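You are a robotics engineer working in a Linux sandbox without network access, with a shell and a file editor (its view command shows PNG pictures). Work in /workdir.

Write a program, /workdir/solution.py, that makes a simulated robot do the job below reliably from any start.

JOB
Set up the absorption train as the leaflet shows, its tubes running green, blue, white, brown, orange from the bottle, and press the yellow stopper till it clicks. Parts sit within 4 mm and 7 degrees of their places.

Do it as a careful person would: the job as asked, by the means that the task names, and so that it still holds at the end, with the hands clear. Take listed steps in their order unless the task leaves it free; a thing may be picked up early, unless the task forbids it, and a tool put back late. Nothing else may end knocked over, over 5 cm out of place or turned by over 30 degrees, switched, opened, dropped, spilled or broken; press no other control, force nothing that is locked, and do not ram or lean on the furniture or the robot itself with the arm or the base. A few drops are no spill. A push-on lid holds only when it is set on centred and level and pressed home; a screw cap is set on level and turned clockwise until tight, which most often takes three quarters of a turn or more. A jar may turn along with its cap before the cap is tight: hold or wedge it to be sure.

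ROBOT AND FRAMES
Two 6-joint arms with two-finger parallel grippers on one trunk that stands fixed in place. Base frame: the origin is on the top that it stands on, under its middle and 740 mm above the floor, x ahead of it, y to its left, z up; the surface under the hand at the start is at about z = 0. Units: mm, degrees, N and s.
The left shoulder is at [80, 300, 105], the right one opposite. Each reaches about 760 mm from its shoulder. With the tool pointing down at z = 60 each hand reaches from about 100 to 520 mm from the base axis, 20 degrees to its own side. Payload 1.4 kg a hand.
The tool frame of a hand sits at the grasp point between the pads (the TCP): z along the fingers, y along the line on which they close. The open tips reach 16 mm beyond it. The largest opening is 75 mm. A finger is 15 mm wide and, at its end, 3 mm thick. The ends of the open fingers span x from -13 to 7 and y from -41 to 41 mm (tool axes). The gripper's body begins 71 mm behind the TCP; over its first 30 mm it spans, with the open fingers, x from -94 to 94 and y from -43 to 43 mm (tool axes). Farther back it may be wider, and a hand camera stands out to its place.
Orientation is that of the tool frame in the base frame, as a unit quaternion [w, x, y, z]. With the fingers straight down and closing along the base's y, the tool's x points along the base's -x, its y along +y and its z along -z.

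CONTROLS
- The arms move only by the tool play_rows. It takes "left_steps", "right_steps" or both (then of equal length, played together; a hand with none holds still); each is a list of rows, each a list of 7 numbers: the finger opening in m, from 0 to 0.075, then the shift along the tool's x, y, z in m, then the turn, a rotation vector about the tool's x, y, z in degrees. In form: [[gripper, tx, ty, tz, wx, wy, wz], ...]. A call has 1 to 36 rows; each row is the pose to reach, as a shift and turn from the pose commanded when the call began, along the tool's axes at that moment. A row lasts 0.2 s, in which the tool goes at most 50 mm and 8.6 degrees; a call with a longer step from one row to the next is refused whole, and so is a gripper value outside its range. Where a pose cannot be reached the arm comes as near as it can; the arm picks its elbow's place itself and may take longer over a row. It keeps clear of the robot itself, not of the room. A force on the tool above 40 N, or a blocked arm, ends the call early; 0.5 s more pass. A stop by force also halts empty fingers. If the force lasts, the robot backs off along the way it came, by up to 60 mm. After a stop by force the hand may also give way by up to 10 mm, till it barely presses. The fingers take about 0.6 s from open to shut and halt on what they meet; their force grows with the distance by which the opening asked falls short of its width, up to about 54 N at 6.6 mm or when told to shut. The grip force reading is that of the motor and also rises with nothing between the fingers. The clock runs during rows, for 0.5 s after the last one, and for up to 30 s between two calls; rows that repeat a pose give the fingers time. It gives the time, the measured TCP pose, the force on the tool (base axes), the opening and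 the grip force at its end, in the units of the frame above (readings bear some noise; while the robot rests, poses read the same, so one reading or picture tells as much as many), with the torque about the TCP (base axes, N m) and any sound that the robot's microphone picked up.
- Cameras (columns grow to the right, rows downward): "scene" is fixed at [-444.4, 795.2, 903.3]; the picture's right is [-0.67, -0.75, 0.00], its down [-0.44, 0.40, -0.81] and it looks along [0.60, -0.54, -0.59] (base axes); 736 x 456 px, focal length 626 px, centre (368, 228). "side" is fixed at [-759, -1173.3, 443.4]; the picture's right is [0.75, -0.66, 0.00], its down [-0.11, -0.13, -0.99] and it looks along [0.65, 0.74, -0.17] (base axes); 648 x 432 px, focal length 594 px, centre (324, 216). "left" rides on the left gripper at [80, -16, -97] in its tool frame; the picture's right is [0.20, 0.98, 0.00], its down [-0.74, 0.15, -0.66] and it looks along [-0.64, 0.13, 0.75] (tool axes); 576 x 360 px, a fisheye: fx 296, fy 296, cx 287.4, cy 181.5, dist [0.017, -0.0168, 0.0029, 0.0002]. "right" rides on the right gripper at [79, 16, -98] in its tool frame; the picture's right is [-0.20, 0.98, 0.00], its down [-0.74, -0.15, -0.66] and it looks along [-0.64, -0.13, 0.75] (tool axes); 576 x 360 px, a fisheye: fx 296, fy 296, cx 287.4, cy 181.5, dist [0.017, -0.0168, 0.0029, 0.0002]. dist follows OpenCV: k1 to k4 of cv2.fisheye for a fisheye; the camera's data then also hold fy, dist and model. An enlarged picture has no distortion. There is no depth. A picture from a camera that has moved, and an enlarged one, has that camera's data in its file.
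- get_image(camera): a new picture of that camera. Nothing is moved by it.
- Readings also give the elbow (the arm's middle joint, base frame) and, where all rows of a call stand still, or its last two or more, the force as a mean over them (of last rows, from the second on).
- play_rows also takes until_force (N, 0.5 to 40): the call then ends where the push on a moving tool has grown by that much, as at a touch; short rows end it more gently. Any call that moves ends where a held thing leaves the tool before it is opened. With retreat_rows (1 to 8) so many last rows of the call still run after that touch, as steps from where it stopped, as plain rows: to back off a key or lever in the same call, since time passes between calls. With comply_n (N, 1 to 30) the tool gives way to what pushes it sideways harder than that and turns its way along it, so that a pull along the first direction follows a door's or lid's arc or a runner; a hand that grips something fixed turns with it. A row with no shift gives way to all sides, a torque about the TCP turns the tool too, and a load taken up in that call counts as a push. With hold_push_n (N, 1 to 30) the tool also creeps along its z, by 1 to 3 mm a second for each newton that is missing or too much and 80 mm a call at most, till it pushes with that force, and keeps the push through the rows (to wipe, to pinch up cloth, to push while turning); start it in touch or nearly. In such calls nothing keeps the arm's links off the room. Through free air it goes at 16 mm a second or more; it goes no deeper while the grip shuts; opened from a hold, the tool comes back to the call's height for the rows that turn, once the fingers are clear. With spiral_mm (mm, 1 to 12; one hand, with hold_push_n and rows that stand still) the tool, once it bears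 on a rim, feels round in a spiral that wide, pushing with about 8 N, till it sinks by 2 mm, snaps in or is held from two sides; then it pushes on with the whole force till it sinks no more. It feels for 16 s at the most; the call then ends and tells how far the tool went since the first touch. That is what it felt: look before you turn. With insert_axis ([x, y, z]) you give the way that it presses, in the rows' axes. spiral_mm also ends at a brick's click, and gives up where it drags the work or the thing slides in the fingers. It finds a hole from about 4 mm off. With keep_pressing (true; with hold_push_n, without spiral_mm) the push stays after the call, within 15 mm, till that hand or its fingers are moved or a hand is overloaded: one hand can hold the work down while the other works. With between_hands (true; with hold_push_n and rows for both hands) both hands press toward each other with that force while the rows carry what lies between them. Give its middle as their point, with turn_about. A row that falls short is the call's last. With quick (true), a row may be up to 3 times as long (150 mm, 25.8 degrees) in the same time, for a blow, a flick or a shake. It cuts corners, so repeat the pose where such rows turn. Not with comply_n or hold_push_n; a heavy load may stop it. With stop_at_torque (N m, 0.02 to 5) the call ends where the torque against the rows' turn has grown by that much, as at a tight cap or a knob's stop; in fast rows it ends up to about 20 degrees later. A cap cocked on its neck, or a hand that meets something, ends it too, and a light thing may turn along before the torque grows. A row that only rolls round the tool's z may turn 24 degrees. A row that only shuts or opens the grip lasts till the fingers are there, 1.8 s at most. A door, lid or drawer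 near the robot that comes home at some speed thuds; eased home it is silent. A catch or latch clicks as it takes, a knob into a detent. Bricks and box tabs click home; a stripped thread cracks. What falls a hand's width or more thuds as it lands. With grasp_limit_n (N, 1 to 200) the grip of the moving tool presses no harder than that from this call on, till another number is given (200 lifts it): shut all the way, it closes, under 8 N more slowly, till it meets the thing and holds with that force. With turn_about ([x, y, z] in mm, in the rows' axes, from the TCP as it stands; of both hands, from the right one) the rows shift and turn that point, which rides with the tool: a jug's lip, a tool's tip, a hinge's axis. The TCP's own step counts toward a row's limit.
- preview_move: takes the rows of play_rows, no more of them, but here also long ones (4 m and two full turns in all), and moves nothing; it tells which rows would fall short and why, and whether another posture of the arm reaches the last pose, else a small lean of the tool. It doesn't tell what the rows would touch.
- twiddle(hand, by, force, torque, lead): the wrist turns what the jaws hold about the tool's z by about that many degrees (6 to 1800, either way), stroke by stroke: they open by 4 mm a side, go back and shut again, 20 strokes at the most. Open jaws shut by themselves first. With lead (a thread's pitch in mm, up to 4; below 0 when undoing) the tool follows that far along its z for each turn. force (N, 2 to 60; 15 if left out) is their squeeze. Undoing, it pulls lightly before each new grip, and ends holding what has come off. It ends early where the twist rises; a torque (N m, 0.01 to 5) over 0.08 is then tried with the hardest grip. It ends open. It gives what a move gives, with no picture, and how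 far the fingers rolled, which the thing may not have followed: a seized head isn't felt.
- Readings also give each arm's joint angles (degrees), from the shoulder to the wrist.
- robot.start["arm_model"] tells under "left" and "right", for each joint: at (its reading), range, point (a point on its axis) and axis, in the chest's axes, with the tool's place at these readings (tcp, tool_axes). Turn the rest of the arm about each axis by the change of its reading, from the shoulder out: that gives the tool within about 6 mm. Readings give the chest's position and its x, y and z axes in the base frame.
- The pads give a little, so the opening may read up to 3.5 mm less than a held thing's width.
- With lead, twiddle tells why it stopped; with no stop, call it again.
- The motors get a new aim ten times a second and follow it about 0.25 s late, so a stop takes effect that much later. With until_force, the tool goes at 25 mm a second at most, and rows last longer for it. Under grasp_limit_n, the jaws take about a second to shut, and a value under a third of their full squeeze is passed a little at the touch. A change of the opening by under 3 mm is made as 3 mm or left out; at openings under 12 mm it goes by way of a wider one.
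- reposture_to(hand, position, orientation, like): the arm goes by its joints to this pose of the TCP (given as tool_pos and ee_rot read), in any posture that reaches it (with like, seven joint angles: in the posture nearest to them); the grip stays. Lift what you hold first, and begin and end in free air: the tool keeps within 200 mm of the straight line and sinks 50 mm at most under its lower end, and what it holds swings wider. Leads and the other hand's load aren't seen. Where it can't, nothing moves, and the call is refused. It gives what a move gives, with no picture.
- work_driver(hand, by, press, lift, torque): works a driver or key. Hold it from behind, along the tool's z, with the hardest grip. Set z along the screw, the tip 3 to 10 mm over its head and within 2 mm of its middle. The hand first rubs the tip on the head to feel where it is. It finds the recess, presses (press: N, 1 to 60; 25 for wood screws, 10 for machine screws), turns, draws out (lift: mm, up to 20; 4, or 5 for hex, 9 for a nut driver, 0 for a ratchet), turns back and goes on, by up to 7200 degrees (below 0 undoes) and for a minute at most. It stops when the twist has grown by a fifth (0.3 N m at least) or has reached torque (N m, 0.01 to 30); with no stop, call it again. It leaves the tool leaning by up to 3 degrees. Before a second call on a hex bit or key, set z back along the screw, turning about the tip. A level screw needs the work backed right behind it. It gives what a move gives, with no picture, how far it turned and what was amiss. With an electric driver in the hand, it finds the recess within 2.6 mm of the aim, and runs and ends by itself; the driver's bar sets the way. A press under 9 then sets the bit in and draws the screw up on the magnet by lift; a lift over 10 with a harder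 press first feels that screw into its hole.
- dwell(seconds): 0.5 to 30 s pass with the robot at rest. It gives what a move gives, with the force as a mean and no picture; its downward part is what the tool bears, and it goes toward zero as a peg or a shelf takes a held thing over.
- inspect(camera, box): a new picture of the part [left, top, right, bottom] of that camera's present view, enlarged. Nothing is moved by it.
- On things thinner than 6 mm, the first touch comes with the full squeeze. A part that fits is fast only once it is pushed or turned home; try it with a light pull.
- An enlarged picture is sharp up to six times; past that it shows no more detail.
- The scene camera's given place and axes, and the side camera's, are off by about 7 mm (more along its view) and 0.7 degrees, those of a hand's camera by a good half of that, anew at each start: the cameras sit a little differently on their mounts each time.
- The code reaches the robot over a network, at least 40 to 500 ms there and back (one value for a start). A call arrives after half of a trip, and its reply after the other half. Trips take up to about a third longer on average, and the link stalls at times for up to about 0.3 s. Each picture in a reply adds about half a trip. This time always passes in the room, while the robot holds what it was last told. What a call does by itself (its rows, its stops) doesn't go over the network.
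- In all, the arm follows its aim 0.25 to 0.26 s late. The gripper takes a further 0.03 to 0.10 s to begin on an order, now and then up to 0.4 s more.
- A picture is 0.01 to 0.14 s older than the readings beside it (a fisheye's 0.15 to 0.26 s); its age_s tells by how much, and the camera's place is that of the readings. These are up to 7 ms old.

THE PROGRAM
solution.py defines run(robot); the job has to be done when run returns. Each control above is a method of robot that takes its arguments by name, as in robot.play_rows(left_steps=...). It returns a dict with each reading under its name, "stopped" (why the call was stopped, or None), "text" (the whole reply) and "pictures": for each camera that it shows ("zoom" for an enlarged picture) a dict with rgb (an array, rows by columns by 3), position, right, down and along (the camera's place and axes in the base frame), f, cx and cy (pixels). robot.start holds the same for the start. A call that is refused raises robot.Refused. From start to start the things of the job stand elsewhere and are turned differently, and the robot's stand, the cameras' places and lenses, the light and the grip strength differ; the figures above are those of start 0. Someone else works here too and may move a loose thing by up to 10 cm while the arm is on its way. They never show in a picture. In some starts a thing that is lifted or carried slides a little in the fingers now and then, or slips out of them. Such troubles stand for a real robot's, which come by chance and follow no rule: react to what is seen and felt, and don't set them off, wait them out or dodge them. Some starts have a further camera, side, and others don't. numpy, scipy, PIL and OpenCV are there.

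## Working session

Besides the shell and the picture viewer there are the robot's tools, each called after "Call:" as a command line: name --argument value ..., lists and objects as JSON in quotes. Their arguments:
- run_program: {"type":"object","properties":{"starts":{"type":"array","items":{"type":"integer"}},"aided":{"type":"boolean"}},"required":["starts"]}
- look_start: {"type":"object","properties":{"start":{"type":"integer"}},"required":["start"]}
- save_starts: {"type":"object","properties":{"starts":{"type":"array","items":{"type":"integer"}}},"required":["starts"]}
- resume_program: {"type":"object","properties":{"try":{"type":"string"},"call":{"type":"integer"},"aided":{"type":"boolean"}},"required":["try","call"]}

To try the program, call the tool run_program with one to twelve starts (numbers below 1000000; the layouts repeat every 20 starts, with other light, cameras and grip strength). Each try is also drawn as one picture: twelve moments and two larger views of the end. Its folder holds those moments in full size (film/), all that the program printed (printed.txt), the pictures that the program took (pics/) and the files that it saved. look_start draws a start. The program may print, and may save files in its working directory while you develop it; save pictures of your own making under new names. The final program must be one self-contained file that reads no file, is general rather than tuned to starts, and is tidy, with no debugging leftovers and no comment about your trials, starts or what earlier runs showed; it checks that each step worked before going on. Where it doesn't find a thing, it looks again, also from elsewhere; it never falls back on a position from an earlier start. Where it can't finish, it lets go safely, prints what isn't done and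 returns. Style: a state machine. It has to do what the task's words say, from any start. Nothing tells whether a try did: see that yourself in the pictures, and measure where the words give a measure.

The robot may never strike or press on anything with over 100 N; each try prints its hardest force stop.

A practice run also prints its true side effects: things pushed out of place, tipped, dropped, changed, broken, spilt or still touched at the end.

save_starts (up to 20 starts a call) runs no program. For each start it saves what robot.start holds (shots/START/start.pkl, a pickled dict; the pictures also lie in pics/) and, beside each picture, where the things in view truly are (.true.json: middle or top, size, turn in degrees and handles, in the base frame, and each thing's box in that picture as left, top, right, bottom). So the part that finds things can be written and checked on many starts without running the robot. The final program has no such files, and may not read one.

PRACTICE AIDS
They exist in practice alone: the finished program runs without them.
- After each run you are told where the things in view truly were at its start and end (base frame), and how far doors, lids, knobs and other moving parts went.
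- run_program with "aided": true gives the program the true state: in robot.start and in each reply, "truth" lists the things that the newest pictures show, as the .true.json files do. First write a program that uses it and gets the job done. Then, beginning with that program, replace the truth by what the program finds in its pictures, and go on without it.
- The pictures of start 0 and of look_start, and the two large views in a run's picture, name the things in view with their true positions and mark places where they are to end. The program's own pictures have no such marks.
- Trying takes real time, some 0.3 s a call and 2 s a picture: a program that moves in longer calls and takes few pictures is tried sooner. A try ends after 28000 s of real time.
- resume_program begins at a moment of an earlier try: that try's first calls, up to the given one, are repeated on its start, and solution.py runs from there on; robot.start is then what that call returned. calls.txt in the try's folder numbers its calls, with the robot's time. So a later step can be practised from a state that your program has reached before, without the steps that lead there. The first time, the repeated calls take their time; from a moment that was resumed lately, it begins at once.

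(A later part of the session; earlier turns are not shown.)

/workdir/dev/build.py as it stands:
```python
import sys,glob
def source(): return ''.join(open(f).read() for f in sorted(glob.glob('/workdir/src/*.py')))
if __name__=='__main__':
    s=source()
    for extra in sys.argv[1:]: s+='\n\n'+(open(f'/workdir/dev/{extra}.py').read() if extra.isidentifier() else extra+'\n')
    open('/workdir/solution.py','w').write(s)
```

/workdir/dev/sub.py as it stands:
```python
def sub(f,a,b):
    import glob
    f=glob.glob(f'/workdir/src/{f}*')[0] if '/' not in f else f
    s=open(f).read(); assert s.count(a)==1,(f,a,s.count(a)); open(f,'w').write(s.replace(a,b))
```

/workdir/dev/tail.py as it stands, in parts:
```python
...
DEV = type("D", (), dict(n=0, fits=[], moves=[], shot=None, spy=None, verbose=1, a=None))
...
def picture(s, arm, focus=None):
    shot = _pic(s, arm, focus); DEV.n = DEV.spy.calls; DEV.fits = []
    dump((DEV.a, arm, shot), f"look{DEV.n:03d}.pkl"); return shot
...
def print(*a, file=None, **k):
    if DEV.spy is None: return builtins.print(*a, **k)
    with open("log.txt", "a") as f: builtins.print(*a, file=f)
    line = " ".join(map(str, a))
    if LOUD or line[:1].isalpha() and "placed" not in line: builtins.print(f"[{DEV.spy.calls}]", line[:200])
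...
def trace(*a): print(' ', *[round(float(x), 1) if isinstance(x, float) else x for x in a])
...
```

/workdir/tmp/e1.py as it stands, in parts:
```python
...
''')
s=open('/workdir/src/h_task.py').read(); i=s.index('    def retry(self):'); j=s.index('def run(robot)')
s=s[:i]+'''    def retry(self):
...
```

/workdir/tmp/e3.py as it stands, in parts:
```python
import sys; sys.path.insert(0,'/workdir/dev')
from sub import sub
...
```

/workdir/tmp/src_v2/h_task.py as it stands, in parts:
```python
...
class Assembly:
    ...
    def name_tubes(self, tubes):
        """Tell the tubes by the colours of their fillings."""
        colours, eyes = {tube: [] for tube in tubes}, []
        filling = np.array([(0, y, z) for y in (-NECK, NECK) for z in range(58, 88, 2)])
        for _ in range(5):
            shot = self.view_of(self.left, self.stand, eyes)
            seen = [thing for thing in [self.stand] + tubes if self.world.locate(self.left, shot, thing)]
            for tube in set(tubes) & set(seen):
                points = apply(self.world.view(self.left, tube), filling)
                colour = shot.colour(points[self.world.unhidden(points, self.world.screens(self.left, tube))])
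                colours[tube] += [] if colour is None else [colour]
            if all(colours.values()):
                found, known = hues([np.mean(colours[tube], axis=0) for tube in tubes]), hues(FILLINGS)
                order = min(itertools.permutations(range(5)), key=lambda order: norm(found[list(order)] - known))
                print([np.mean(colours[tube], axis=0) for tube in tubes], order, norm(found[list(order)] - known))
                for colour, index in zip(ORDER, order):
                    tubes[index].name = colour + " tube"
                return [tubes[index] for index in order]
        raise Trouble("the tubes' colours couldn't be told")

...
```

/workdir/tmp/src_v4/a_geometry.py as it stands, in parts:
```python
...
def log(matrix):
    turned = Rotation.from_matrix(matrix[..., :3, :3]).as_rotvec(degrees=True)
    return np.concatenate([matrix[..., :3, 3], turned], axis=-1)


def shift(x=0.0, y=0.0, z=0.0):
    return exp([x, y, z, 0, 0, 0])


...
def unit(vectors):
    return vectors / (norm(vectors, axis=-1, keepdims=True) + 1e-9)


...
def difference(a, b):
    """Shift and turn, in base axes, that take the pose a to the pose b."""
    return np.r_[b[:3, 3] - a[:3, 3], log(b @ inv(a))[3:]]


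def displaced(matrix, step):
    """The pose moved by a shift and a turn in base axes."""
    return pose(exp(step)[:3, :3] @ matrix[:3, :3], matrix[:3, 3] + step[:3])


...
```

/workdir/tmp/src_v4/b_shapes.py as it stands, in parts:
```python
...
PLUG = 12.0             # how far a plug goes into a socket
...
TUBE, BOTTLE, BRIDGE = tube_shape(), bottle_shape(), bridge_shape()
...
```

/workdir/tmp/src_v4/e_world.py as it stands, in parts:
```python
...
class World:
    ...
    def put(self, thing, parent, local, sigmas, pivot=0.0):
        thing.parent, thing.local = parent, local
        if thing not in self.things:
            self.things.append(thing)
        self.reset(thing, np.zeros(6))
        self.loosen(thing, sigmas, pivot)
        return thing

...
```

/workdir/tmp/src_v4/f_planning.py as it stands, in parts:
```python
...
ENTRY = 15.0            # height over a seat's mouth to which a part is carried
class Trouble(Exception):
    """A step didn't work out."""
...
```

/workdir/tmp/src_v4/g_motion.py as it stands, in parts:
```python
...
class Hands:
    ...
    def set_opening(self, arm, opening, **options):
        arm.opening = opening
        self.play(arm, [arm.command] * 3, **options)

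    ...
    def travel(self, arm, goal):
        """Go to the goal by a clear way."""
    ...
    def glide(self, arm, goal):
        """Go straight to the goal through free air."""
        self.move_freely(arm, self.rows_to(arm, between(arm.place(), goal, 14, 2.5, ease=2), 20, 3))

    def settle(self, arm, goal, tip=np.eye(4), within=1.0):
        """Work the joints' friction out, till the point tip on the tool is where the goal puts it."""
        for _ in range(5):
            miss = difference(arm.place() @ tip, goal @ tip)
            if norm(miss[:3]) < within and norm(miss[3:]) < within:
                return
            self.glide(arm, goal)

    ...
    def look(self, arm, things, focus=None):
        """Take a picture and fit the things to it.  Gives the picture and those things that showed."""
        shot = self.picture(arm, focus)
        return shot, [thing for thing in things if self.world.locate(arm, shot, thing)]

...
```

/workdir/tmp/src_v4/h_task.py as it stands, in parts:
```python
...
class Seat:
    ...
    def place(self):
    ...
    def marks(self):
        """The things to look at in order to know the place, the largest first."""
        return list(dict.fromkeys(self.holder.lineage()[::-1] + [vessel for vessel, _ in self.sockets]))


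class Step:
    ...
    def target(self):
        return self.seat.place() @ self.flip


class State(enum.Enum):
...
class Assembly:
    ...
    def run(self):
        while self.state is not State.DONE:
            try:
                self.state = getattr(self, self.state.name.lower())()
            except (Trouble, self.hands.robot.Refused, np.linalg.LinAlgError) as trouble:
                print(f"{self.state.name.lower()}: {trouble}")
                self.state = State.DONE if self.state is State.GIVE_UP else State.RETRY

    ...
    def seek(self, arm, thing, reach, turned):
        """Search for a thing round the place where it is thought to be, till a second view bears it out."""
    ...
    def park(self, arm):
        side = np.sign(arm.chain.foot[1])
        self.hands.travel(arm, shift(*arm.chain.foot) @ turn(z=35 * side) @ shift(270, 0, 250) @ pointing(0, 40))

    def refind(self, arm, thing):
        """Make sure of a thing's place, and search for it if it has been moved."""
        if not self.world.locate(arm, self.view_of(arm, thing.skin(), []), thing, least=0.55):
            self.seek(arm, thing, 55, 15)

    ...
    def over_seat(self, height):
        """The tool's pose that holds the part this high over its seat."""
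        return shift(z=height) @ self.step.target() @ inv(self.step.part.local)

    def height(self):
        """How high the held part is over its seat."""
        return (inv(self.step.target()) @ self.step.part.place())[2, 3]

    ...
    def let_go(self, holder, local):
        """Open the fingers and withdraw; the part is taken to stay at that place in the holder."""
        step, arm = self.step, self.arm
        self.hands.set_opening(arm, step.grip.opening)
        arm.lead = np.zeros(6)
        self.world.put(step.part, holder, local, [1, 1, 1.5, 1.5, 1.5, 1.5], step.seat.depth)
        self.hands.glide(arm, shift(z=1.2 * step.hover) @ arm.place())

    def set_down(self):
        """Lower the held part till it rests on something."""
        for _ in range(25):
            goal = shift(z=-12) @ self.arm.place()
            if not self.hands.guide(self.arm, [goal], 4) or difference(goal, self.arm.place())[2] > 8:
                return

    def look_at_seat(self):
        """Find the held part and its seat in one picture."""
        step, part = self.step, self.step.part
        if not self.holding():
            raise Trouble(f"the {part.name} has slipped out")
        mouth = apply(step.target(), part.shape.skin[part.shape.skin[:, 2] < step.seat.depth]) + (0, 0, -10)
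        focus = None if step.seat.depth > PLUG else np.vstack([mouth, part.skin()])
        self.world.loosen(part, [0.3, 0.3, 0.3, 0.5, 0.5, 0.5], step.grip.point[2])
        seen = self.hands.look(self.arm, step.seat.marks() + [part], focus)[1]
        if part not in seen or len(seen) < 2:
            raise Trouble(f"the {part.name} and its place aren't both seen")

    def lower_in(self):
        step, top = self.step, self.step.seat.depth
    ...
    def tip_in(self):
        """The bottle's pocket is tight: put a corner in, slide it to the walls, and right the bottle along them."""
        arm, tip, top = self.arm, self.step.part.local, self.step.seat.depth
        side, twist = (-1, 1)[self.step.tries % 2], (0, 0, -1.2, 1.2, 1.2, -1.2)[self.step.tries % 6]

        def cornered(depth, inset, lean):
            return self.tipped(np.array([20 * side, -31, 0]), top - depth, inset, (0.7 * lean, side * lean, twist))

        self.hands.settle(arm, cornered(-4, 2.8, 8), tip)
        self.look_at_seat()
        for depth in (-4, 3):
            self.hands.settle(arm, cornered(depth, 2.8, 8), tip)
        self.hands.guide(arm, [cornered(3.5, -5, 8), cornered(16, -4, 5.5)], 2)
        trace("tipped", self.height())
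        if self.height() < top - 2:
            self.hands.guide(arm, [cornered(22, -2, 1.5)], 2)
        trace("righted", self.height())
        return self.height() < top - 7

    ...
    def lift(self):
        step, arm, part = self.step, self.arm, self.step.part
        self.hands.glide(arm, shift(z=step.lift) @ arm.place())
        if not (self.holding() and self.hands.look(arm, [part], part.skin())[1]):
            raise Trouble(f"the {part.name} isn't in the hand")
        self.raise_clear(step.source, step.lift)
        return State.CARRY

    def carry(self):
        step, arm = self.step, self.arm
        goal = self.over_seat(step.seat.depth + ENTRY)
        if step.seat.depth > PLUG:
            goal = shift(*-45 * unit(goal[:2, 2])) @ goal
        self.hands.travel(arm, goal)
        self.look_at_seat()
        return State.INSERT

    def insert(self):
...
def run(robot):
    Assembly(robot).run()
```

```bash
cd /workdir && cat > tmp/e4.py <<'E'
import sys,re; sys.path.insert(0,'/workdir/dev')
from sub import sub
f='/workdir/src/h_task.py'; s=open(f).read()
s=''.join(l for l in s.splitlines(True) if not l.strip().startswith('trace('))
open(f,'w').write(s)
sub('h_','''    def look_at_seat(self):
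        """Find the held part and its seat in one picture."""''','''    def look_at_seat(self):
        """Find the held part and its seat in one picture.  Gives whether the seat showed."""''')
sub('h_','''        seen = self.hands.look(self.arm, step.seat.marks() + [part], focus)[1]
        if part not in seen or len(seen) < 2:
            raise Trouble(f"the {part.name} and its place aren't both seen")
''','''        seen = self.hands.look(self.arm, step.seat.marks() + [part], focus)[1]
        if part not in seen:
            raise Trouble(f"the {part.name} isn't seen in the hand")
        return len(seen) > 1
''')
sub('h_','''        goal = self.over_seat(step.seat.depth + ENTRY)
        if step.seat.depth > PLUG:
            goal = shift(*-45 * unit(goal[:2, 2])) @ goal
        self.hands.travel(arm, goal)
        self.look_at_seat()
''','''        goal = self.over_seat(step.seat.depth + ENTRY + 5 * (step.tries % 3))
        if step.seat.depth > PLUG:
            goal = shift(*-45 * unit(goal[:2, 2])) @ goal
        self.hands.travel(arm, goal)
        if not self.look_at_seat():
            raise Trouble(f"the place for the {step.part.name} isn't seen")
''')
sub('h_','''        self.hands.settle(arm, cornered(-4, 2.8, 8), tip)
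        self.look_at_seat()
        for depth in (-4, 3):
            self.hands.settle(arm, cornered(depth, 2.8, 8), tip)
''','''        self.hands.settle(arm, cornered(-4, 4, 8), tip)
        self.look_at_seat()
        self.hands.settle(arm, cornered(-4, 4, 8), tip)
        self.hands.settle(arm, cornered(3, 4, 8), tip, rounds=2)
''')
sub('g_','''within=1.0):''','''within=1.0, rounds=5):''')
sub('g_','''        for _ in range(5):
            miss''','''        for _ in range(rounds):
            miss''')
sub('h_','''            self.seek(arm, thing, 55, 15)''','''            self.seek(arm, thing, 55, 30 if thing.shape is BOTTLE else 12)''')
E
python3 tmp/e4.py && cat >> dev/tail.py <<'E'
def _after(name, f):
    g0 = getattr(Assembly, name)
    def g(s, *a, **k):
        r = g0(s, *a, **k)
        if DEV.spy is not None: f(s, r)
        return r
    setattr(Assembly, name, g)
for _n in ("tip_in", "peck_in", "lower_in", "insert"): _after(_n, lambda s, r, n=_n: trace(n, r, s.height()))
_after("check", lambda s, r: trace(f"{s.step.part.name} placed", difference(s.step.target(), s.step.part.place()).round(1)))
E
grep -n "^== " runs/037_start30/log.txt | sed -n '1,14p;48,58p' | cut -c1-70
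cat > dev/exp.py <<'E'
def experiment(a):
    # move the bottle with the robot, keep the old belief
    step,arm,H=a.step,a.arm,a.hands; part=step.part; old=step.source.local
    H.glide(arm,shift(z=25)@arm.place())
    H.glide(arm,displaced(arm.place(),np.array(MOVE,float)))
    a.set_down(); a.let_go(step.source.holder,old); a.park(arm)
    a.world.put(part,step.source.holder,old,[1,1,.5,.3,.3,1])
    builtins.print('moved',DEV.spy.calls); a.state=State.APPROACH; a.run()
STOP_AT=lambda s,name: name=='lift' and s.step.part.shape is TUBE
E
```

```text
1:== survey  call 0 t=0
57:== approach bottle call 37 t=63.6
63:== grasp bottle call 40 t=67.9
70:== lift bottle call 45 t=74.6
75:== carry bottle call 49 t=79.5
80:== insert bottle call 52 t=84.5
111:== release bottle call 71 t=115.3
115:== check bottle call 74 t=120.3
120:== next bottle call 76 t=121.2
121:== approach green tube call 76 t=121.2
127:== grasp green tube call 79 t=127.7
133:== lift green tube call 83 t=132.9
137:== carry green tube call 86 t=135.9
142:== insert green tube call 89 t=144.4
354:== check orange tube call 223 t=355.4
359:== next orange tube call 225 t=356.3
360:== approach green-blue bridge call 225 t=356.3
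367:== grasp green-blue bridge call 229 t=365.9
377:== lift green-blue bridge call 237 t=376.4
382:== carry green-blue bridge call 241 t=379.9
389:== insert green-blue bridge call 245 t=392.7
408:== release green-blue bridge call 255 t=404.6
412:== check green-blue bridge call 258 t=409.6
419:== next green-blue bridge call 260 t=410.6
420:== approach white-brown bridge call 260 t=410.6
```

```bash
cd /workdir && python3 dev/build.py tail exp "RESUME='/workdir/runs/037_start30/state045.pkl'; MOVE=(-10,-80,0,0,0,45)"
```

```text
(no output)
```

Call:
resume_program --try "037_start30" --call 45

```text
start 30: the program ran to its end; ended at 196 s after 76 calls; force stops 0; side effects: at green is still touched; picture: runs/039_start30/film.png
truly, at the start (base frame, mm): absorption rack middle [313.0, 59.0, 41.0], turned -86.0 degrees; two-necked bottle middle [284.0, 371.0, 64.0], turned -87.0 degrees; green absorption tube middle [408.0, 331.0, 63.0], turned -87.0 degrees; blue absorption tube middle [401.0, 468.0, 63.0], turned -87.0 degrees; white absorption tube middle [410.0, 285.0, 63.0], turned -87.0 degrees; brown absorption tube middle [403.0, 422.0, 63.0], turned -87.0 degrees; orange absorption tube middle [406.0, 376.0, 63.0], turned -87.0 degrees; glass bridge middle [270.0, -202.0, 30.0], turned -90.0 degrees; glass bridge middle [270.0, -318.0, 30.0], turned -90.0 degrees; glass bridge middle [330.0, -202.0, 30.0], turned -90.0 degrees; glass bridge middle [330.0, -318.0, 30.0], turned -90.0 degrees; glass bridge middle [390.0, -202.0, 30.0], turned -90.0 degrees; guard tube middle [450.0, -310.0, 49.0], turned -90.0 degrees; dropping funnel middle [450.0, -210.0, 57.0], turned -90.0 degrees; funnel stopper middle [390.0, -318.0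, 21.0], turned 90.0 degrees; bridge tray middle [355.0, -260.0, 9.0], turned -90.0 degrees
truly, at the end (base frame, mm): absorption rack middle [313.0, 59.0, 41.0], turned -86.0 degrees; two-necked bottle middle [304.0, 184.0, 77.0], turned -86.0 degrees; green absorption tube middle [408.0, 331.0, 63.0], turned -87.0 degrees; blue absorption tube middle [401.0, 468.0, 63.0], turned -87.0 degrees; white absorption tube middle [410.0, 285.0, 63.0], turned -87.0 degrees; brown absorption tube middle [403.0, 422.0, 63.0], turned -87.0 degrees; orange absorption tube middle [406.0, 376.0, 63.0], turned -87.0 degrees; glass bridge middle [270.0, -202.0, 30.0], turned -90.0 degrees; glass bridge middle [270.0, -318.0, 30.0], turned -90.0 degrees; glass bridge middle [330.0, -202.0, 30.0], turned -90.0 degrees; glass bridge middle [330.0, -318.0, 30.0], turned -90.0 degrees; glass bridge middle [390.0, -202.0, 30.0], turned -90.0 degrees; guard tube middle [450.0, -310.0, 49.0], turned -90.0 degrees; dropping funnel middle [450.0, -210.0, 57.0], turned -90.0 degrees; funnel stopper middle [390.0, -318.0, 21.0], turned 90.0 degrees; absorption tube tray middle [354.0, 374.0, 27.0], turned -87.0 degrees
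moved 53
[56] approach: the bottle isn't where it was
[121] real 13.851845027
```

```bash
cd /workdir && cat > dev/shares.py <<'E'
import sys,re,glob,numpy as np,collections
S=collections.defaultdict(list)
for r in sys.argv[1:]:
  for d in sorted(glob.glob(f'/workdir/runs/{int(r):03d}_*')):
    state=part=''
    for l in open(d+'/log.txt'):
        m=re.match(r'== (\w+) (.*) call',l)
        if m: state,part=m.groups()
        m=re.match(r'\s+\[(\d+)\] [lr] (.*) ([\d.]+) d=\[(.*)\]',l)
        if m and m[2]==part: S[part.split()[-1] if 'guard' not in part else 'guard',state].append(float(m[3]))
for k in sorted(S): v=np.sort(S[k]); print(k,len(v),'med',np.median(v).round(2),'low',v[:5])
E
python3 dev/shares.py 32 37; cat > dev/exp.py <<'E'
def experiment(a):
    step,arm,H=a.step,a.arm,a.hands
    H.glide(arm,shift(z=UPBY)@arm.place())
    H.set_opening(arm,step.grip.width+8); builtins.print('dropped',H.heard); H.set_opening(arm,0)
    a.state=State.LIFT; step.lift-=UPBY; lift=step.lift+UPBY
    try: a.lift()
    except Trouble as t: builtins.print(t)
    step.lift=lift; a.state=State.RETRY; DEV.first=step.part; a.run()
STOP_AT=lambda s,name: name=='approach' and s.step.part is not DEV.first
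E
python3 dev/build.py tail exp "RESUME='/workdir/runs/037_start30/state045.pkl'; UPBY=42"
```

```text
('bottle', 'approach') 18 med 0.8 low [0.74 0.75 0.75 0.76 0.78]
('bottle', 'carry') 28 med 0.68 low [0.52 0.54 0.54 0.55 0.55]
('bottle', 'check') 17 med 0.8 low [0.66 0.71 0.74 0.76 0.78]
('bottle', 'grasp') 18 med 0.82 low [0.72 0.74 0.76 0.77 0.79]
('bottle', 'insert') 72 med 0.69 low [0.   0.56 0.57 0.57 0.57]
('bottle', 'lift') 18 med 0.82 low [0.69 0.7  0.74 0.75 0.75]
('bridge', 'approach') 85 med 0.86 low [0.79 0.79 0.81 0.81 0.81]
('bridge', 'carry') 86 med 0.73 low [0.65 0.65 0.66 0.66 0.66]
('bridge', 'check') 85 med 0.84 low [0.74 0.76 0.76 0.76 0.76]
('bridge', 'grasp') 85 med 0.87 low [0.72 0.79 0.79 0.8  0.81]
('bridge', 'insert') 171 med 0.8 low [0.65 0.65 0.65 0.66 0.66]
('bridge', 'lift') 85 med 0.78 low [0.67 0.71 0.72 0.72 0.73]
('funnel', 'approach') 17 med 0.73 low [0.56 0.61 0.62 0.64 0.66]
('funnel', 'carry') 17 med 0.63 low [0.54 0.56 0.56 0.59 0.6 ]
('funnel', 'check') 17 med 0.73 low [0.62 0.64 0.65 0.65 0.65]
('funnel', 'grasp') 17 med 0.62 low [0.56 0.58 0.59 0.6  0.6 ]
('funnel', 'insert') 34 med 0.65 low [0.56 0.56 0.58 0.58 0.59]
('funnel', 'lift') 17 med 0.64 low [0.57 0.58 0.58 0.6  0.63]
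('guard', 'approach') 17 med 0.75 low [0.67 0.72 0.73 0.74 0.74]
('guard', 'carry') 17 med 0.69 low [0.62 0.65 0.66 0.66 0.66]
('guard', 'check') 17 med 0.64 low [0.55 0.59 0.6  0.6  0.61]
('guard', 'grasp') 17 med 0.76 low [0.66 0.71 0.73 0.73 0.74]
('guard', 'insert') 34 med 0.7 low [0.6  0.62 0.62 0.63 0.64]
('guard', 'lift') 17 med 0.64 low [0.54 0.55 0.56 0.58 0.61]
('stopper', 'approach') 34 med 0.9 low [0.75 0.79 0.8  0.81 0.81]
('stopper', 'carry') 19 med 0.83 low [0.74 0.75 0.78 0.79 0.79]
('stopper', 'check') 34 med 0.9 low [0.86 0.86 0.87 0.87 0.87]
('stopper', 'grasp') 34 med 0.86 low [0.7  0.7  0.72 0.73 0.79]
('stopper', 'insert') 38 med 0.83 low [0.75 0.75 0.77 0.78 0.79]
('stopper', 'lift') 17 med 0.79 low [0.72 0.74 0.74 0.74 0.75]
('tube', 'approach') 87 med 0.88 low [0.64 0.7  0.7  0.78 0.8 ]
('tube', 'carry') 88 med 0.78 low [0.66 0.68 0.7  0.7  0.71]
('tube', 'check') 85 med 0.86 low [0.73 0.74 0.74 0.75 0.76]
('tube', 'grasp') 87 med 0.84 low [0.58 0.59 0.65 0.69 0.72]
('tube', 'insert') 176 med 0.78 low [0.63 0.63 0.63 0.65 0.65]
('tube', 'lift') 85 med 0.84 low [0.57 0.59 0.7  0.72 0.73]
```

Call:
resume_program --try "037_start30" --call 45

```text
start 30: the program ran to its end; ended at 152 s after 53 calls; force stops 0; side effects: none; picture: runs/040_start30/film.png
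truly, at the start (base frame, mm): absorption rack middle [313.0, 59.0, 41.0], turned -86.0 degrees; two-necked bottle middle [284.0, 371.0, 64.0], turned -87.0 degrees; green absorption tube middle [408.0, 331.0, 63.0], turned -87.0 degrees; blue absorption tube middle [401.0, 468.0, 63.0], turned -87.0 degrees; white absorption tube middle [410.0, 285.0, 63.0], turned -87.0 degrees; brown absorption tube middle [403.0, 422.0, 63.0], turned -87.0 degrees; orange absorption tube middle [406.0, 376.0, 63.0], turned -87.0 degrees; glass bridge middle [270.0, -202.0, 30.0], turned -90.0 degrees; glass bridge middle [270.0, -318.0, 30.0], turned -90.0 degrees; glass bridge middle [330.0, -202.0, 30.0], turned -90.0 degrees; glass bridge middle [330.0, -318.0, 30.0], turned -90.0 degrees; glass bridge middle [390.0, -202.0, 30.0], turned -90.0 degrees; guard tube middle [450.0, -310.0, 49.0], turned -90.0 degrees; dropping funnel middle [450.0, -210.0, 57.0], turned -90.0 degrees; funnel stopper middle [390.0, -318.0, 21.0], turned 90.0 degrees; bridge tray middle [355.0, -260.0, 9.0], turned -90.0 degrees
truly, at the end (base frame, mm): absorption rack middle [313.0, 59.0, 41.0], turned -86.0 degrees; two-necked bottle middle [304.0, 184.0, 77.0], turned -85.0 degrees; green absorption tube middle [408.0, 331.0, 63.0], turned -87.0 degrees; blue absorption tube middle [401.0, 468.0, 63.0], turned -87.0 degrees; white absorption tube middle [410.0, 285.0, 63.0], turned -87.0 degrees; brown absorption tube middle [403.0, 422.0, 63.0], turned -87.0 degrees; orange absorption tube middle [406.0, 376.0, 63.0], turned -87.0 degrees; glass bridge middle [270.0, -202.0, 30.0], turned -90.0 degrees; glass bridge middle [270.0, -318.0, 30.0], turned -90.0 degrees; glass bridge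 middle [330.0, -202.0, 30.0], turned -90.0 degrees; glass bridge middle [330.0, -318.0, 30.0], turned -90.0 degrees; glass bridge middle [390.0, -202.0, 30.0], turned -90.0 degrees; guard tube middle [450.0, -310.0, 49.0], turned -90.0 degrees; dropping funnel middle [450.0, -210.0, 57.0], turned -90.0 degrees; funnel stopper middle [390.0, -318.0, 21.0], turned 90.0 degrees; absorption tube tray middle [354.0, 374.0, 27.0], turned -87.0 degrees
dropped 
the bottle isn't in the hand
[98] real 7.478530517
```

```bash
cd /workdir && wc -l src/*.py && cat dev/build.py && cat src/h_task.py
```

```text
  101 src/a_geometry.py
  225 src/b_shapes.py
  146 src/c_vision.py
  134 src/d_arm.py
  169 src/e_world.py
  190 src/f_planning.py
  123 src/g_motion.py
  432 src/h_task.py
 1520 total
import sys,glob
def source(): return ''.join(open(f).read() for f in sorted(glob.glob('/workdir/src/*.py')))
if __name__=='__main__':
    s=source()
    for extra in sys.argv[1:]: s+='\n\n'+(open(f'/workdir/dev/{extra}.py').read() if extra.isidentifier() else extra+'\n')
    open('/workdir/solution.py','w').write(s)
# ----------------------------------------------------------------- the task

ORDER = ["green", "blue", "white", "brown", "orange"]
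FILLINGS = np.array([(68, 102, 76), (62, 72, 108), (165, 165, 155), (82, 67, 56), (138, 88, 54)])
FILLING = np.vstack([circle(7, z, y=y) for y in (-NECK, NECK) for z in range(58, 88, 4)])
FILLING_AXES = FILLING * (0, 0, 1) + np.sign(FILLING) * (0, NECK, 0)
IN_SLOT, IN_CUP = [0.5, 0.5, 0.7, 1, 1, 1], [0.4, 0.4, 0.3, 1.2, 1.2, 0.6]
SQUEEZE = 50
MOST_TRIES = 8


def sunflower(index):
    """A point of an even pattern that widens round (0, 0)."""
    return np.sqrt(index) * np.array([np.cos(2.4 * index), np.sin(2.4 * index)])


def hues(colours):
    """The colours free of the camera's cast, with little weight on their brightness."""
    logs = np.log(np.array(colours) + 5)
    logs -= logs.mean(0)
    return logs - 0.7 * logs.mean(1, keepdims=True)


class Seat:
    """Where a part goes: a place in a holder, or one or two sockets given as (vessel, point)."""

    def __init__(self, holder, local, depth, sockets=()):
        self.holder, self.local, self.depth, self.sockets = holder, local, depth, sockets

    def place(self):
        place = self.holder.place() @ self.local
        if len(self.sockets) == 2:
            first, second = [apply(vessel.place(), np.array([point]))[0] for vessel, point in self.sockets]
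            along = unit(second - first)
            across = unit(np.cross(place[:3, 2], along))
            return pose(np.c_[along, across, np.cross(along, across)], (first + second) / 2)
        return place

    def rims(self):
        """Points just over the mouth or mouths."""
        spots = [vessel.place() @ shift(*point) for vessel, point in self.sockets] or [self.place()]
        return np.vstack([apply(spot, circle(9, self.depth + 1)) for spot in spots])

    def marks(self):
        """The things to look at in order to know the place, the largest first."""
        return list(dict.fromkeys(self.holder.lineage()[::-1] + [vessel for vessel, _ in self.sockets]))


class Step:
    def __init__(self, part, seat, lift, pressing=False):
        self.part, self.seat, self.lift, self.pressing = part, seat, lift, pressing
        self.hover = BOTTLE_HOVER if part.shape is BOTTLE else HOVER
        self.grip = self.grasp = self.flip = self.source = None
        self.name, self.tries = ("pressing" if pressing else "placing") + " the " + part.name, 0

    def target(self):
        return self.seat.place() @ self.flip


class State(enum.Enum):
    SURVEY, APPROACH, GRASP, LIFT, CARRY, INSERT, PRESS, RELEASE, CHECK, NEXT = range(10)
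    RETRY, PUT_BACK, SEARCH, GIVE_UP, DONE = range(10, 15)


class Assembly:
    """The state machine.  Each state is the method of that name, which gives the next state."""

    def __init__(self, robot):
        self.hands = Hands(robot)
        self.world, self.left, self.right = self.hands.world, self.hands.left, self.hands.right
        self.steps, self.state, self.arm = [], State.SURVEY, self.left
        self.surveys = 0

    def run(self):
        while self.state is not State.DONE:
            try:
                self.state = getattr(self, self.state.name.lower())()
            except (Trouble, self.hands.robot.Refused, np.linalg.LinAlgError) as trouble:
                print(f"{self.state.name.lower()}: {trouble}")
                self.state = State.DONE if self.state is State.GIVE_UP else State.RETRY

    @property
    def step(self):
        return self.steps[0]

    # Finding things

    def add(self, name, shape, parent, local, sigmas, pivot=0.0):
        return self.world.put(Thing(name, shape, parent, local), parent, local, sigmas, pivot)

    def view_of(self, arm, points, eyes):
        """A picture of the points, from another side than the eyes so far."""
        points = points[RANDOM.integers(len(points), size=60)]
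        for tool in viewpoints(arm, points, Space(self.world), eyes)[:3]:
            with contextlib.suppress(Trouble):
                self.hands.travel(arm, tool)
                break
        eyes.append((arm.place() @ arm.eye())[:3, 3])
        shot = self.hands.picture(arm)
        self.hands.sight_fingers(arm, shot)
        return shot

    def seek(self, arm, thing, reach, turned):
        """Search for a thing round the place where it is thought to be, till a second view bears it out."""
        world, eyes, local = self.world, [], thing.local
        centre = local
        for attempt in range(7):
            sigmas = np.array([reach, reach, 0, 0, 0, turned]) * (1 + 0.08 * attempt)
            world.put(thing, thing.parent, centre, sigmas)
            around = thing.skin() + RANDOM.uniform(-1, 1, thing.shape.skin.shape) * sigmas[:3]
            found = world.locate(arm, self.view_of(arm, around, eyes), thing, anywhere=True)
            centre = thing.local if found else local
            if found and world.locate(arm, self.view_of(arm, thing.skin(), eyes), thing, least=0.64 - 0.025 * attempt):
                return
        world.put(thing, thing.parent, local, sigmas)
        raise Trouble(f"the {thing.name} wasn't found")

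    def filling_colours(self, arm, shot, tube):
        """The colours at those points of a tube's filling that face the camera and aren't hidden."""
        view = self.world.view(arm, tube)
        points, outward = apply(view, FILLING), rotate(view, unit(FILLING - FILLING_AXES))
        points = points[(unit(points) * outward).sum(1) < -0.6]
        return shot.colours(points[self.world.unhidden(points, self.world.screens(arm, tube))])

    def name_tubes(self, tubes):
        """Tell the tubes by the colours of their fillings."""
        arm, samples, eyes = self.left, {tube: [] for tube in tubes}, []
        for _ in range(8):
            wanted = [tube for tube in tubes if len(samples[tube]) < 40] or tubes
            shot = self.view_of(arm, np.vstack([apply(tube.place(), FILLING) for tube in wanted]), eyes)
            self.world.locate(arm, shot, self.stand)
            for tube in tubes:
                if self.world.locate(arm, shot, tube):
                    samples[tube] += list(self.filling_colours(arm, shot, tube))
            if min(map(len, samples.values())) >= 40:
                found = hues([np.median(samples[tube], axis=0) for tube in tubes])
                (miss, order), (next_miss, _) = sorted((norm(found[list(order)] - hues(FILLINGS)), order)
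                                                       for order in itertools.permutations(range(5)))[:2]
                if miss < 0.6 * next_miss:
                    for colour, index in zip(ORDER, order):
                        tubes[index].name = colour + " tube"
                    return [tubes[index] for index in order]
        raise Trouble("the tubes' colours couldn't be told")

    def park(self, arm):
        side = np.sign(arm.chain.foot[1])
        self.hands.travel(arm, shift(*arm.chain.foot) @ turn(z=35 * side) @ shift(270, 0, 250) @ pointing(0, 40))

    def refind(self, arm, thing):
        """Make sure of a thing's place, and search for it if it has been moved."""
        if not self.world.locate(arm, self.view_of(arm, thing.skin(), []), thing, least=0.55):
            self.seek(arm, thing, 55, 30 if thing.shape is BOTTLE else 12)

    # Handling the part

    def holding(self):
        return self.step.part.parent is self.arm and self.arm.width > self.step.grip.width - 6

    def over_seat(self, height):
        """The tool's pose that holds the part this high over its seat."""
        return shift(z=height) @ self.step.target() @ inv(self.step.part.local)

    def height(self):
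        """How high the held part is over its seat."""
        return (inv(self.step.target()) @ self.step.part.place())[2, 3]

    def raise_clear(self, seat, height):
        """If the held part is over that seat, raise it to this height."""
        offset = difference(seat.place(), self.step.part.place())
        if norm(offset[:2]) < 20 and offset[2] < height - 4:
            self.hands.glide(self.arm, shift(z=height - offset[2]) @ self.arm.place())

    def let_go(self, holder, local):
        """Open the fingers and withdraw; the part is taken to stay at that place in the holder."""
        step, arm = self.step, self.arm
        self.hands.set_opening(arm, step.grip.opening)
        arm.lead = np.zeros(6)
        self.world.put(step.part, holder, local, [1, 1, 1.5, 1.5, 1.5, 1.5], step.seat.depth)
        self.hands.glide(arm, shift(z=1.2 * step.hover) @ arm.place())

    def set_down(self):
        """Lower the held part till it rests on something."""
        for _ in range(25):
            goal = shift(z=-12) @ self.arm.place()
            if not self.hands.guide(self.arm, [goal], 4) or difference(goal, self.arm.place())[2] > 8:
                return

    def look_at_seat(self):
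        """Find the held part and its seat in one picture.  Gives whether the seat showed."""
        step, part = self.step, self.step.part
        if not self.holding():
            raise Trouble(f"the {part.name} has slipped out")
        mouth = apply(step.target(), part.shape.skin[part.shape.skin[:, 2] < step.seat.depth]) + (0, 0, -10)
        focus = None if step.seat.depth > PLUG else np.vstack([mouth, part.skin()])
        self.world.loosen(part, [0.3, 0.3, 0.3, 0.5, 0.5, 0.5], step.grip.point[2])
        seen = self.hands.look(self.arm, step.seat.marks() + [part], focus)[1]
        if part not in seen:
            raise Trouble(f"the {part.name} isn't seen in the hand")
        return len(seen) > 1

    def lower_in(self):
        step, top = self.step, self.step.seat.depth
        aside = shift(*0.9 * sunflower(step.tries))
        self.hands.settle(self.arm, aside @ self.over_seat(top + 3), step.part.local)
        self.hands.guide(self.arm, [aside @ self.over_seat(max(top - 22, 0))], 4)
        return self.height() < top - 7

    def tipped(self, pivot, height, inset, leans):
        """The tool's pose that holds the part turned about its point pivot, which is set in toward the axis."""
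        tipped = shift(*pivot - inset * np.sign(pivot) * (1, 1, 0)) @ turn(*leans) @ shift(*-pivot)
        return shift(z=height) @ self.step.target() @ tipped @ inv(self.step.part.local)

    def tip_in(self):
        """The bottle's pocket is tight: put a corner in, slide it to the walls, and right the bottle along them."""
        arm, tip, top = self.arm, self.step.part.local, self.step.seat.depth
        side, twist = (-1, 1)[self.step.tries % 2], (0, 0, -1.2, 1.2, 1.2, -1.2)[self.step.tries % 6]

        def cornered(depth, inset, lean):
            return self.tipped(np.array([20 * side, -31, 0]), top - depth, inset, (0.7 * lean, side * lean, twist))

        self.hands.settle(arm, cornered(-4, 4, 8), tip)
        self.look_at_seat()
        self.hands.settle(arm, cornered(-4, 4, 8), tip)
        self.hands.settle(arm, cornered(3, 4, 8), tip, rounds=2)
        self.hands.guide(arm, [cornered(3.5, -5, 8), cornered(16, -4, 5.5)], 2)
        if self.height() < top - 2:
            self.hands.guide(arm, [cornered(22, -2, 1.5)], 2)
        return self.height() < top - 7

    def peck_in(self):
        """Feel for the hole in the lower plate, with the bottle leaning a little differently each time."""
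        mouth = UP * (self.step.seat.depth - RACK_LEDGE)
        for peck in range(24):
            leans = 0.42 * sunflower(peck)
            self.hands.guide(self.arm, [self.tipped(mouth, RACK_LEDGE + rise, 0, leans) for rise in (5, -9)], 4)
            if self.height() < RACK_LEDGE - 3:
                return True
        return False

    # States

    def survey(self):
        left, right = self.left, self.right
        self.world.things.clear()
        self.surveys += 1
        for arm in (left, right):
            if self.surveys > 1:
                self.park(arm)
            else:
                outward = heading(arm.read[:3, 3] - arm.chain.foot)
                self.hands.play(arm, between(arm.command, shift(*arm.read[:2, 3], 205) @ pointing(outward, 28), 25, 7))
        across = turn(z=-90)
        self.stand = self.add("tube stand", STAND, None, shift(350, 390) @ across, np.zeros(6))
        tubes = [self.add("tube", TUBE, self.stand, slot, IN_SLOT, 40) for slot in STAND_SLOTS]
        self.seek(left, self.stand, 65, 6)
        bottle = self.add("bottle", BOTTLE, self.stand, shift(0, -115, TRAY_FLOOR), np.zeros(6))
        self.seek(left, bottle, 30, 10)
        tubes = self.name_tubes(tubes)
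        self.rack = self.add("rack", RACK, None, shift(270, self.stand.place()[1, 3] - 330) @ across, np.zeros(6))
        self.seek(left, self.rack, 55, 6)
        self.park(left)
        self.tray = self.add("tray", TRAY, None, self.rack.place() @ shift(325, 35), np.zeros(6))
        bridges = [self.add("bridge", BRIDGE, self.tray, shift(*cup, 5), IN_CUP, PLUG) for cup in BRIDGE_CUPS]
        guard, funnel, stopper = [
            self.add(name, shape, self.tray, shift(*cup, 5), IN_CUP[:5] + [0], PLUG) for name, shape, cup in
            (("guard tube", GUARD, GUARD_CUP), ("funnel", FUNNEL, FUNNEL_CUP), ("stopper", STOPPER, STOPPER_CUP))]
        self.seek(right, self.tray, 45, 8)
        eyes = []
        if not any([self.world.locate(right, self.view_of(right, self.rack.skin(), eyes), self.rack) for _ in range(2)]):
            self.seek(right, self.rack, 45, 8)
        self.world.unknown_below = 0.0
        self.park(right)

        vessels, neck = [bottle] + tubes, HEIGHT - PLUG
        for index, vessel in enumerate(vessels):
            seat = Seat(self.rack, shift((index - 2.5) * PITCH, 0, RACK_FLOOR), RACK_TOP - RACK_FLOOR)
            self.steps.append(Step(vessel, seat, BOTTLE_HOVER if vessel is bottle else STAND_TOP + 10))
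        for bridge, index in zip(bridges, (1, 3, 0, 2, 4)):
            y = NECK if index % 2 else -NECK
            sockets = [(vessel, (0, y, neck)) for vessel in vessels[index:index + 2]]
            seat = Seat(self.rack, shift((index - 2) * PITCH, y, RACK_FLOOR + neck), PLUG, sockets)
            bridge.name = "-".join(vessel.name.split()[0] for vessel, _ in sockets) + " bridge"
            self.steps.append(Step(bridge, seat, HOVER))
        for part, holder, local in ((guard, tubes[-1], shift(0, NECK, neck)), (funnel, bottle, shift(0, NECK, neck)),
                                    (stopper, funnel, shift(z=104 - PLUG))):
            self.steps.append(Step(part, Seat(holder, local, PLUG), HOVER))
        self.steps.append(Step(stopper, self.steps[-1].seat, 0, pressing=True))
        return State.APPROACH

    def approach(self):
        """Choose a grasp, go over it and find the part anew."""
        step, part = self.step, self.step.part
        choice = choose_grasp(self.world, part, step.lift, step.seat, self.arm, step.pressing, 2 * step.tries)
        if choice is None:
            raise Trouble(f"no grasp found for the {part.name}")
        step.grip, step.grasp, step.flip = choice.grip, choice.tool, choice.flip
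        if choice.arm is not self.arm:
            self.park(self.arm)
        self.arm = arm = choice.arm
        arm.opening = step.grip.opening
        self.hands.travel(arm, shift(z=step.hover) @ part.place() @ step.grasp)
        if part not in self.hands.look(arm, part.lineage()[::-1], part.skin())[1]:
            raise Trouble(f"the {part.name} isn't where it was")
        return State.GRASP

    def grasp(self):
        step, arm, part = self.step, self.arm, self.step.part
        self.hands.settle(arm, shift(z=HOVER) @ part.place() @ step.grasp, within=3)
        self.hands.glide(arm, part.place() @ step.grasp)
        shot, _ = self.hands.look(arm, [part], part.skin())
        self.hands.sight_fingers(arm, shot)
        self.hands.settle(arm, part.place() @ step.grasp, within=1.6)
        step.source, held = Seat(part.parent, part.local, step.lift), inv(arm.place()) @ part.place()
        self.hands.set_opening(arm, 0, grasp_limit_n=SQUEEZE)
        if not -4.5 < arm.width - step.grip.width < 2.5:
            raise Trouble(f"the fingers didn't close on the {part.name}")
        self.world.put(part, arm, held, [1.2, 1.2, 1.2, 2, 2, 2], step.grip.point[2])
        return State.PRESS if step.pressing else State.LIFT

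    def lift(self):
        step, arm, part = self.step, self.arm, self.step.part
        self.hands.glide(arm, shift(z=step.lift) @ arm.place())
        if not (self.holding() and self.hands.look(arm, [part], part.skin())[1]):
            raise Trouble(f"the {part.name} isn't in the hand")
        self.raise_clear(step.source, step.lift)
        return State.CARRY

    def carry(self):
        step, arm = self.step, self.arm
        goal = self.over_seat(step.seat.depth + ENTRY + 5 * (step.tries % 3))
        if step.seat.depth > PLUG:
            goal = shift(*-45 * unit(goal[:2, 2])) @ goal
        self.hands.travel(arm, goal)
        if not self.look_at_seat():
            raise Trouble(f"the place for the {step.part.name} isn't seen")
        return State.INSERT

    def insert(self):
        step, arm, part = self.step, self.arm, self.step.part
        self.hands.glide(arm, self.over_seat(step.seat.depth + 12))
        self.look_at_seat()
        if not (self.tip_in() and self.peck_in() if part.shape is BOTTLE else self.lower_in()):
            raise Trouble(f"the {part.name} doesn't go in")
        self.hands.guide(arm, [self.over_seat(height) for height in (15, -8) if height < self.height() or height < 0])
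        self.look_at_seat()
        if self.height() > 3.5:
            raise Trouble(f"the {part.name} doesn't go home")
        return State.RELEASE

    def press(self):
        if not self.hands.press(self.arm):
            raise Trouble("the stopper didn't click")
        return State.RELEASE

    def release(self):
        step = self.step
        self.hands.guide(self.arm, [shift(z=-2) @ self.arm.place()])
        self.let_go(step.seat.holder, inv(step.seat.holder.place()) @ step.target())
        step.lift = step.seat.depth + ENTRY
        return State.CHECK

    def check(self):
        step, arm, part = self.step, self.arm, self.step.part
        if part not in self.hands.look(arm, step.seat.marks() + [part], part.skin())[1]:
            raise Trouble(f"the {part.name} isn't on its seat")
        middle = shift(*part.shape.skin.mean(0))
        offset = difference(step.target() @ middle, part.place() @ middle)
        if norm(offset[:3]) > 4 or norm(offset[3:]) > 7:
            raise Trouble(f"the {part.name} doesn't sit right")
        return State.NEXT

    def next(self):
        self.steps.pop(0)
        if not self.steps:
            self.park(self.arm)
        return State.APPROACH if self.steps else State.DONE

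    def retry(self):
        """Get clear after trouble, and take the step up again."""
        if not self.steps:
            return State.SURVEY if self.surveys < 2 else State.GIVE_UP
        step, part = self.step, self.step.part
        step.tries += 1
        if step.tries > MOST_TRIES + 2:
            return State.GIVE_UP
        if self.holding() and not step.pressing:
            self.raise_clear(step.seat, step.seat.depth + ENTRY)
            self.raise_clear(step.source, step.lift)
            self.world.loosen(part, [1.5, 1.5, 1.5, 2, 2, 2], step.grip.point[2])
            return State.CARRY if step.tries % 4 and step.tries < MOST_TRIES else State.PUT_BACK
        if part.parent is self.arm:
            self.let_go(step.source.holder, step.source.local)
        elif step.grip and norm(difference(self.arm.place(), part.place() @ step.grasp)[:3]) < 22:
            self.let_go(part.parent, part.local)
        return State.SEARCH

    def put_back(self):
        """Return the part to where it was taken from, which frees the hand for a search and a new grasp."""
        step, arm, part = self.step, self.arm, self.step.part
        self.hands.travel(arm, shift(z=step.lift) @ step.source.place() @ inv(part.local))
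        self.hands.look(arm, step.source.marks() + [part])
        self.hands.settle(arm, shift(z=step.lift - 10) @ step.source.place() @ inv(part.local), part.local)
        self.set_down()
        if difference(step.source.place(), part.place())[2] > 6:
            raise Trouble(f"the {part.name} doesn't go back")
        self.let_go(step.source.holder, step.source.local)
        return State.SEARCH

    def search(self):
        """Find the part again: it or its holder or the rack may have been moved."""
        step, part = self.step, self.step.part
        if step.tries >= MOST_TRIES:
            return State.GIVE_UP
        self.refind(self.arm, part.lineage()[-1])
        if part.shape is BOTTLE:
            self.refind(self.arm, part)
        if step.tries > 1:
            self.refind(self.arm, self.rack)
        return State.APPROACH

    def give_up(self):
        """Tell what is left, and leave the hands empty and clear."""
        print("Not done:", ", ".join(step.name for step in self.steps) or "all; the kit wasn't found")
        if self.arm.opening == 0:
            self.set_down()
            self.let_go(None, self.step.part.place())
        self.park(self.arm)
        return State.DONE


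def run(robot):
    Assembly(robot).run()
```

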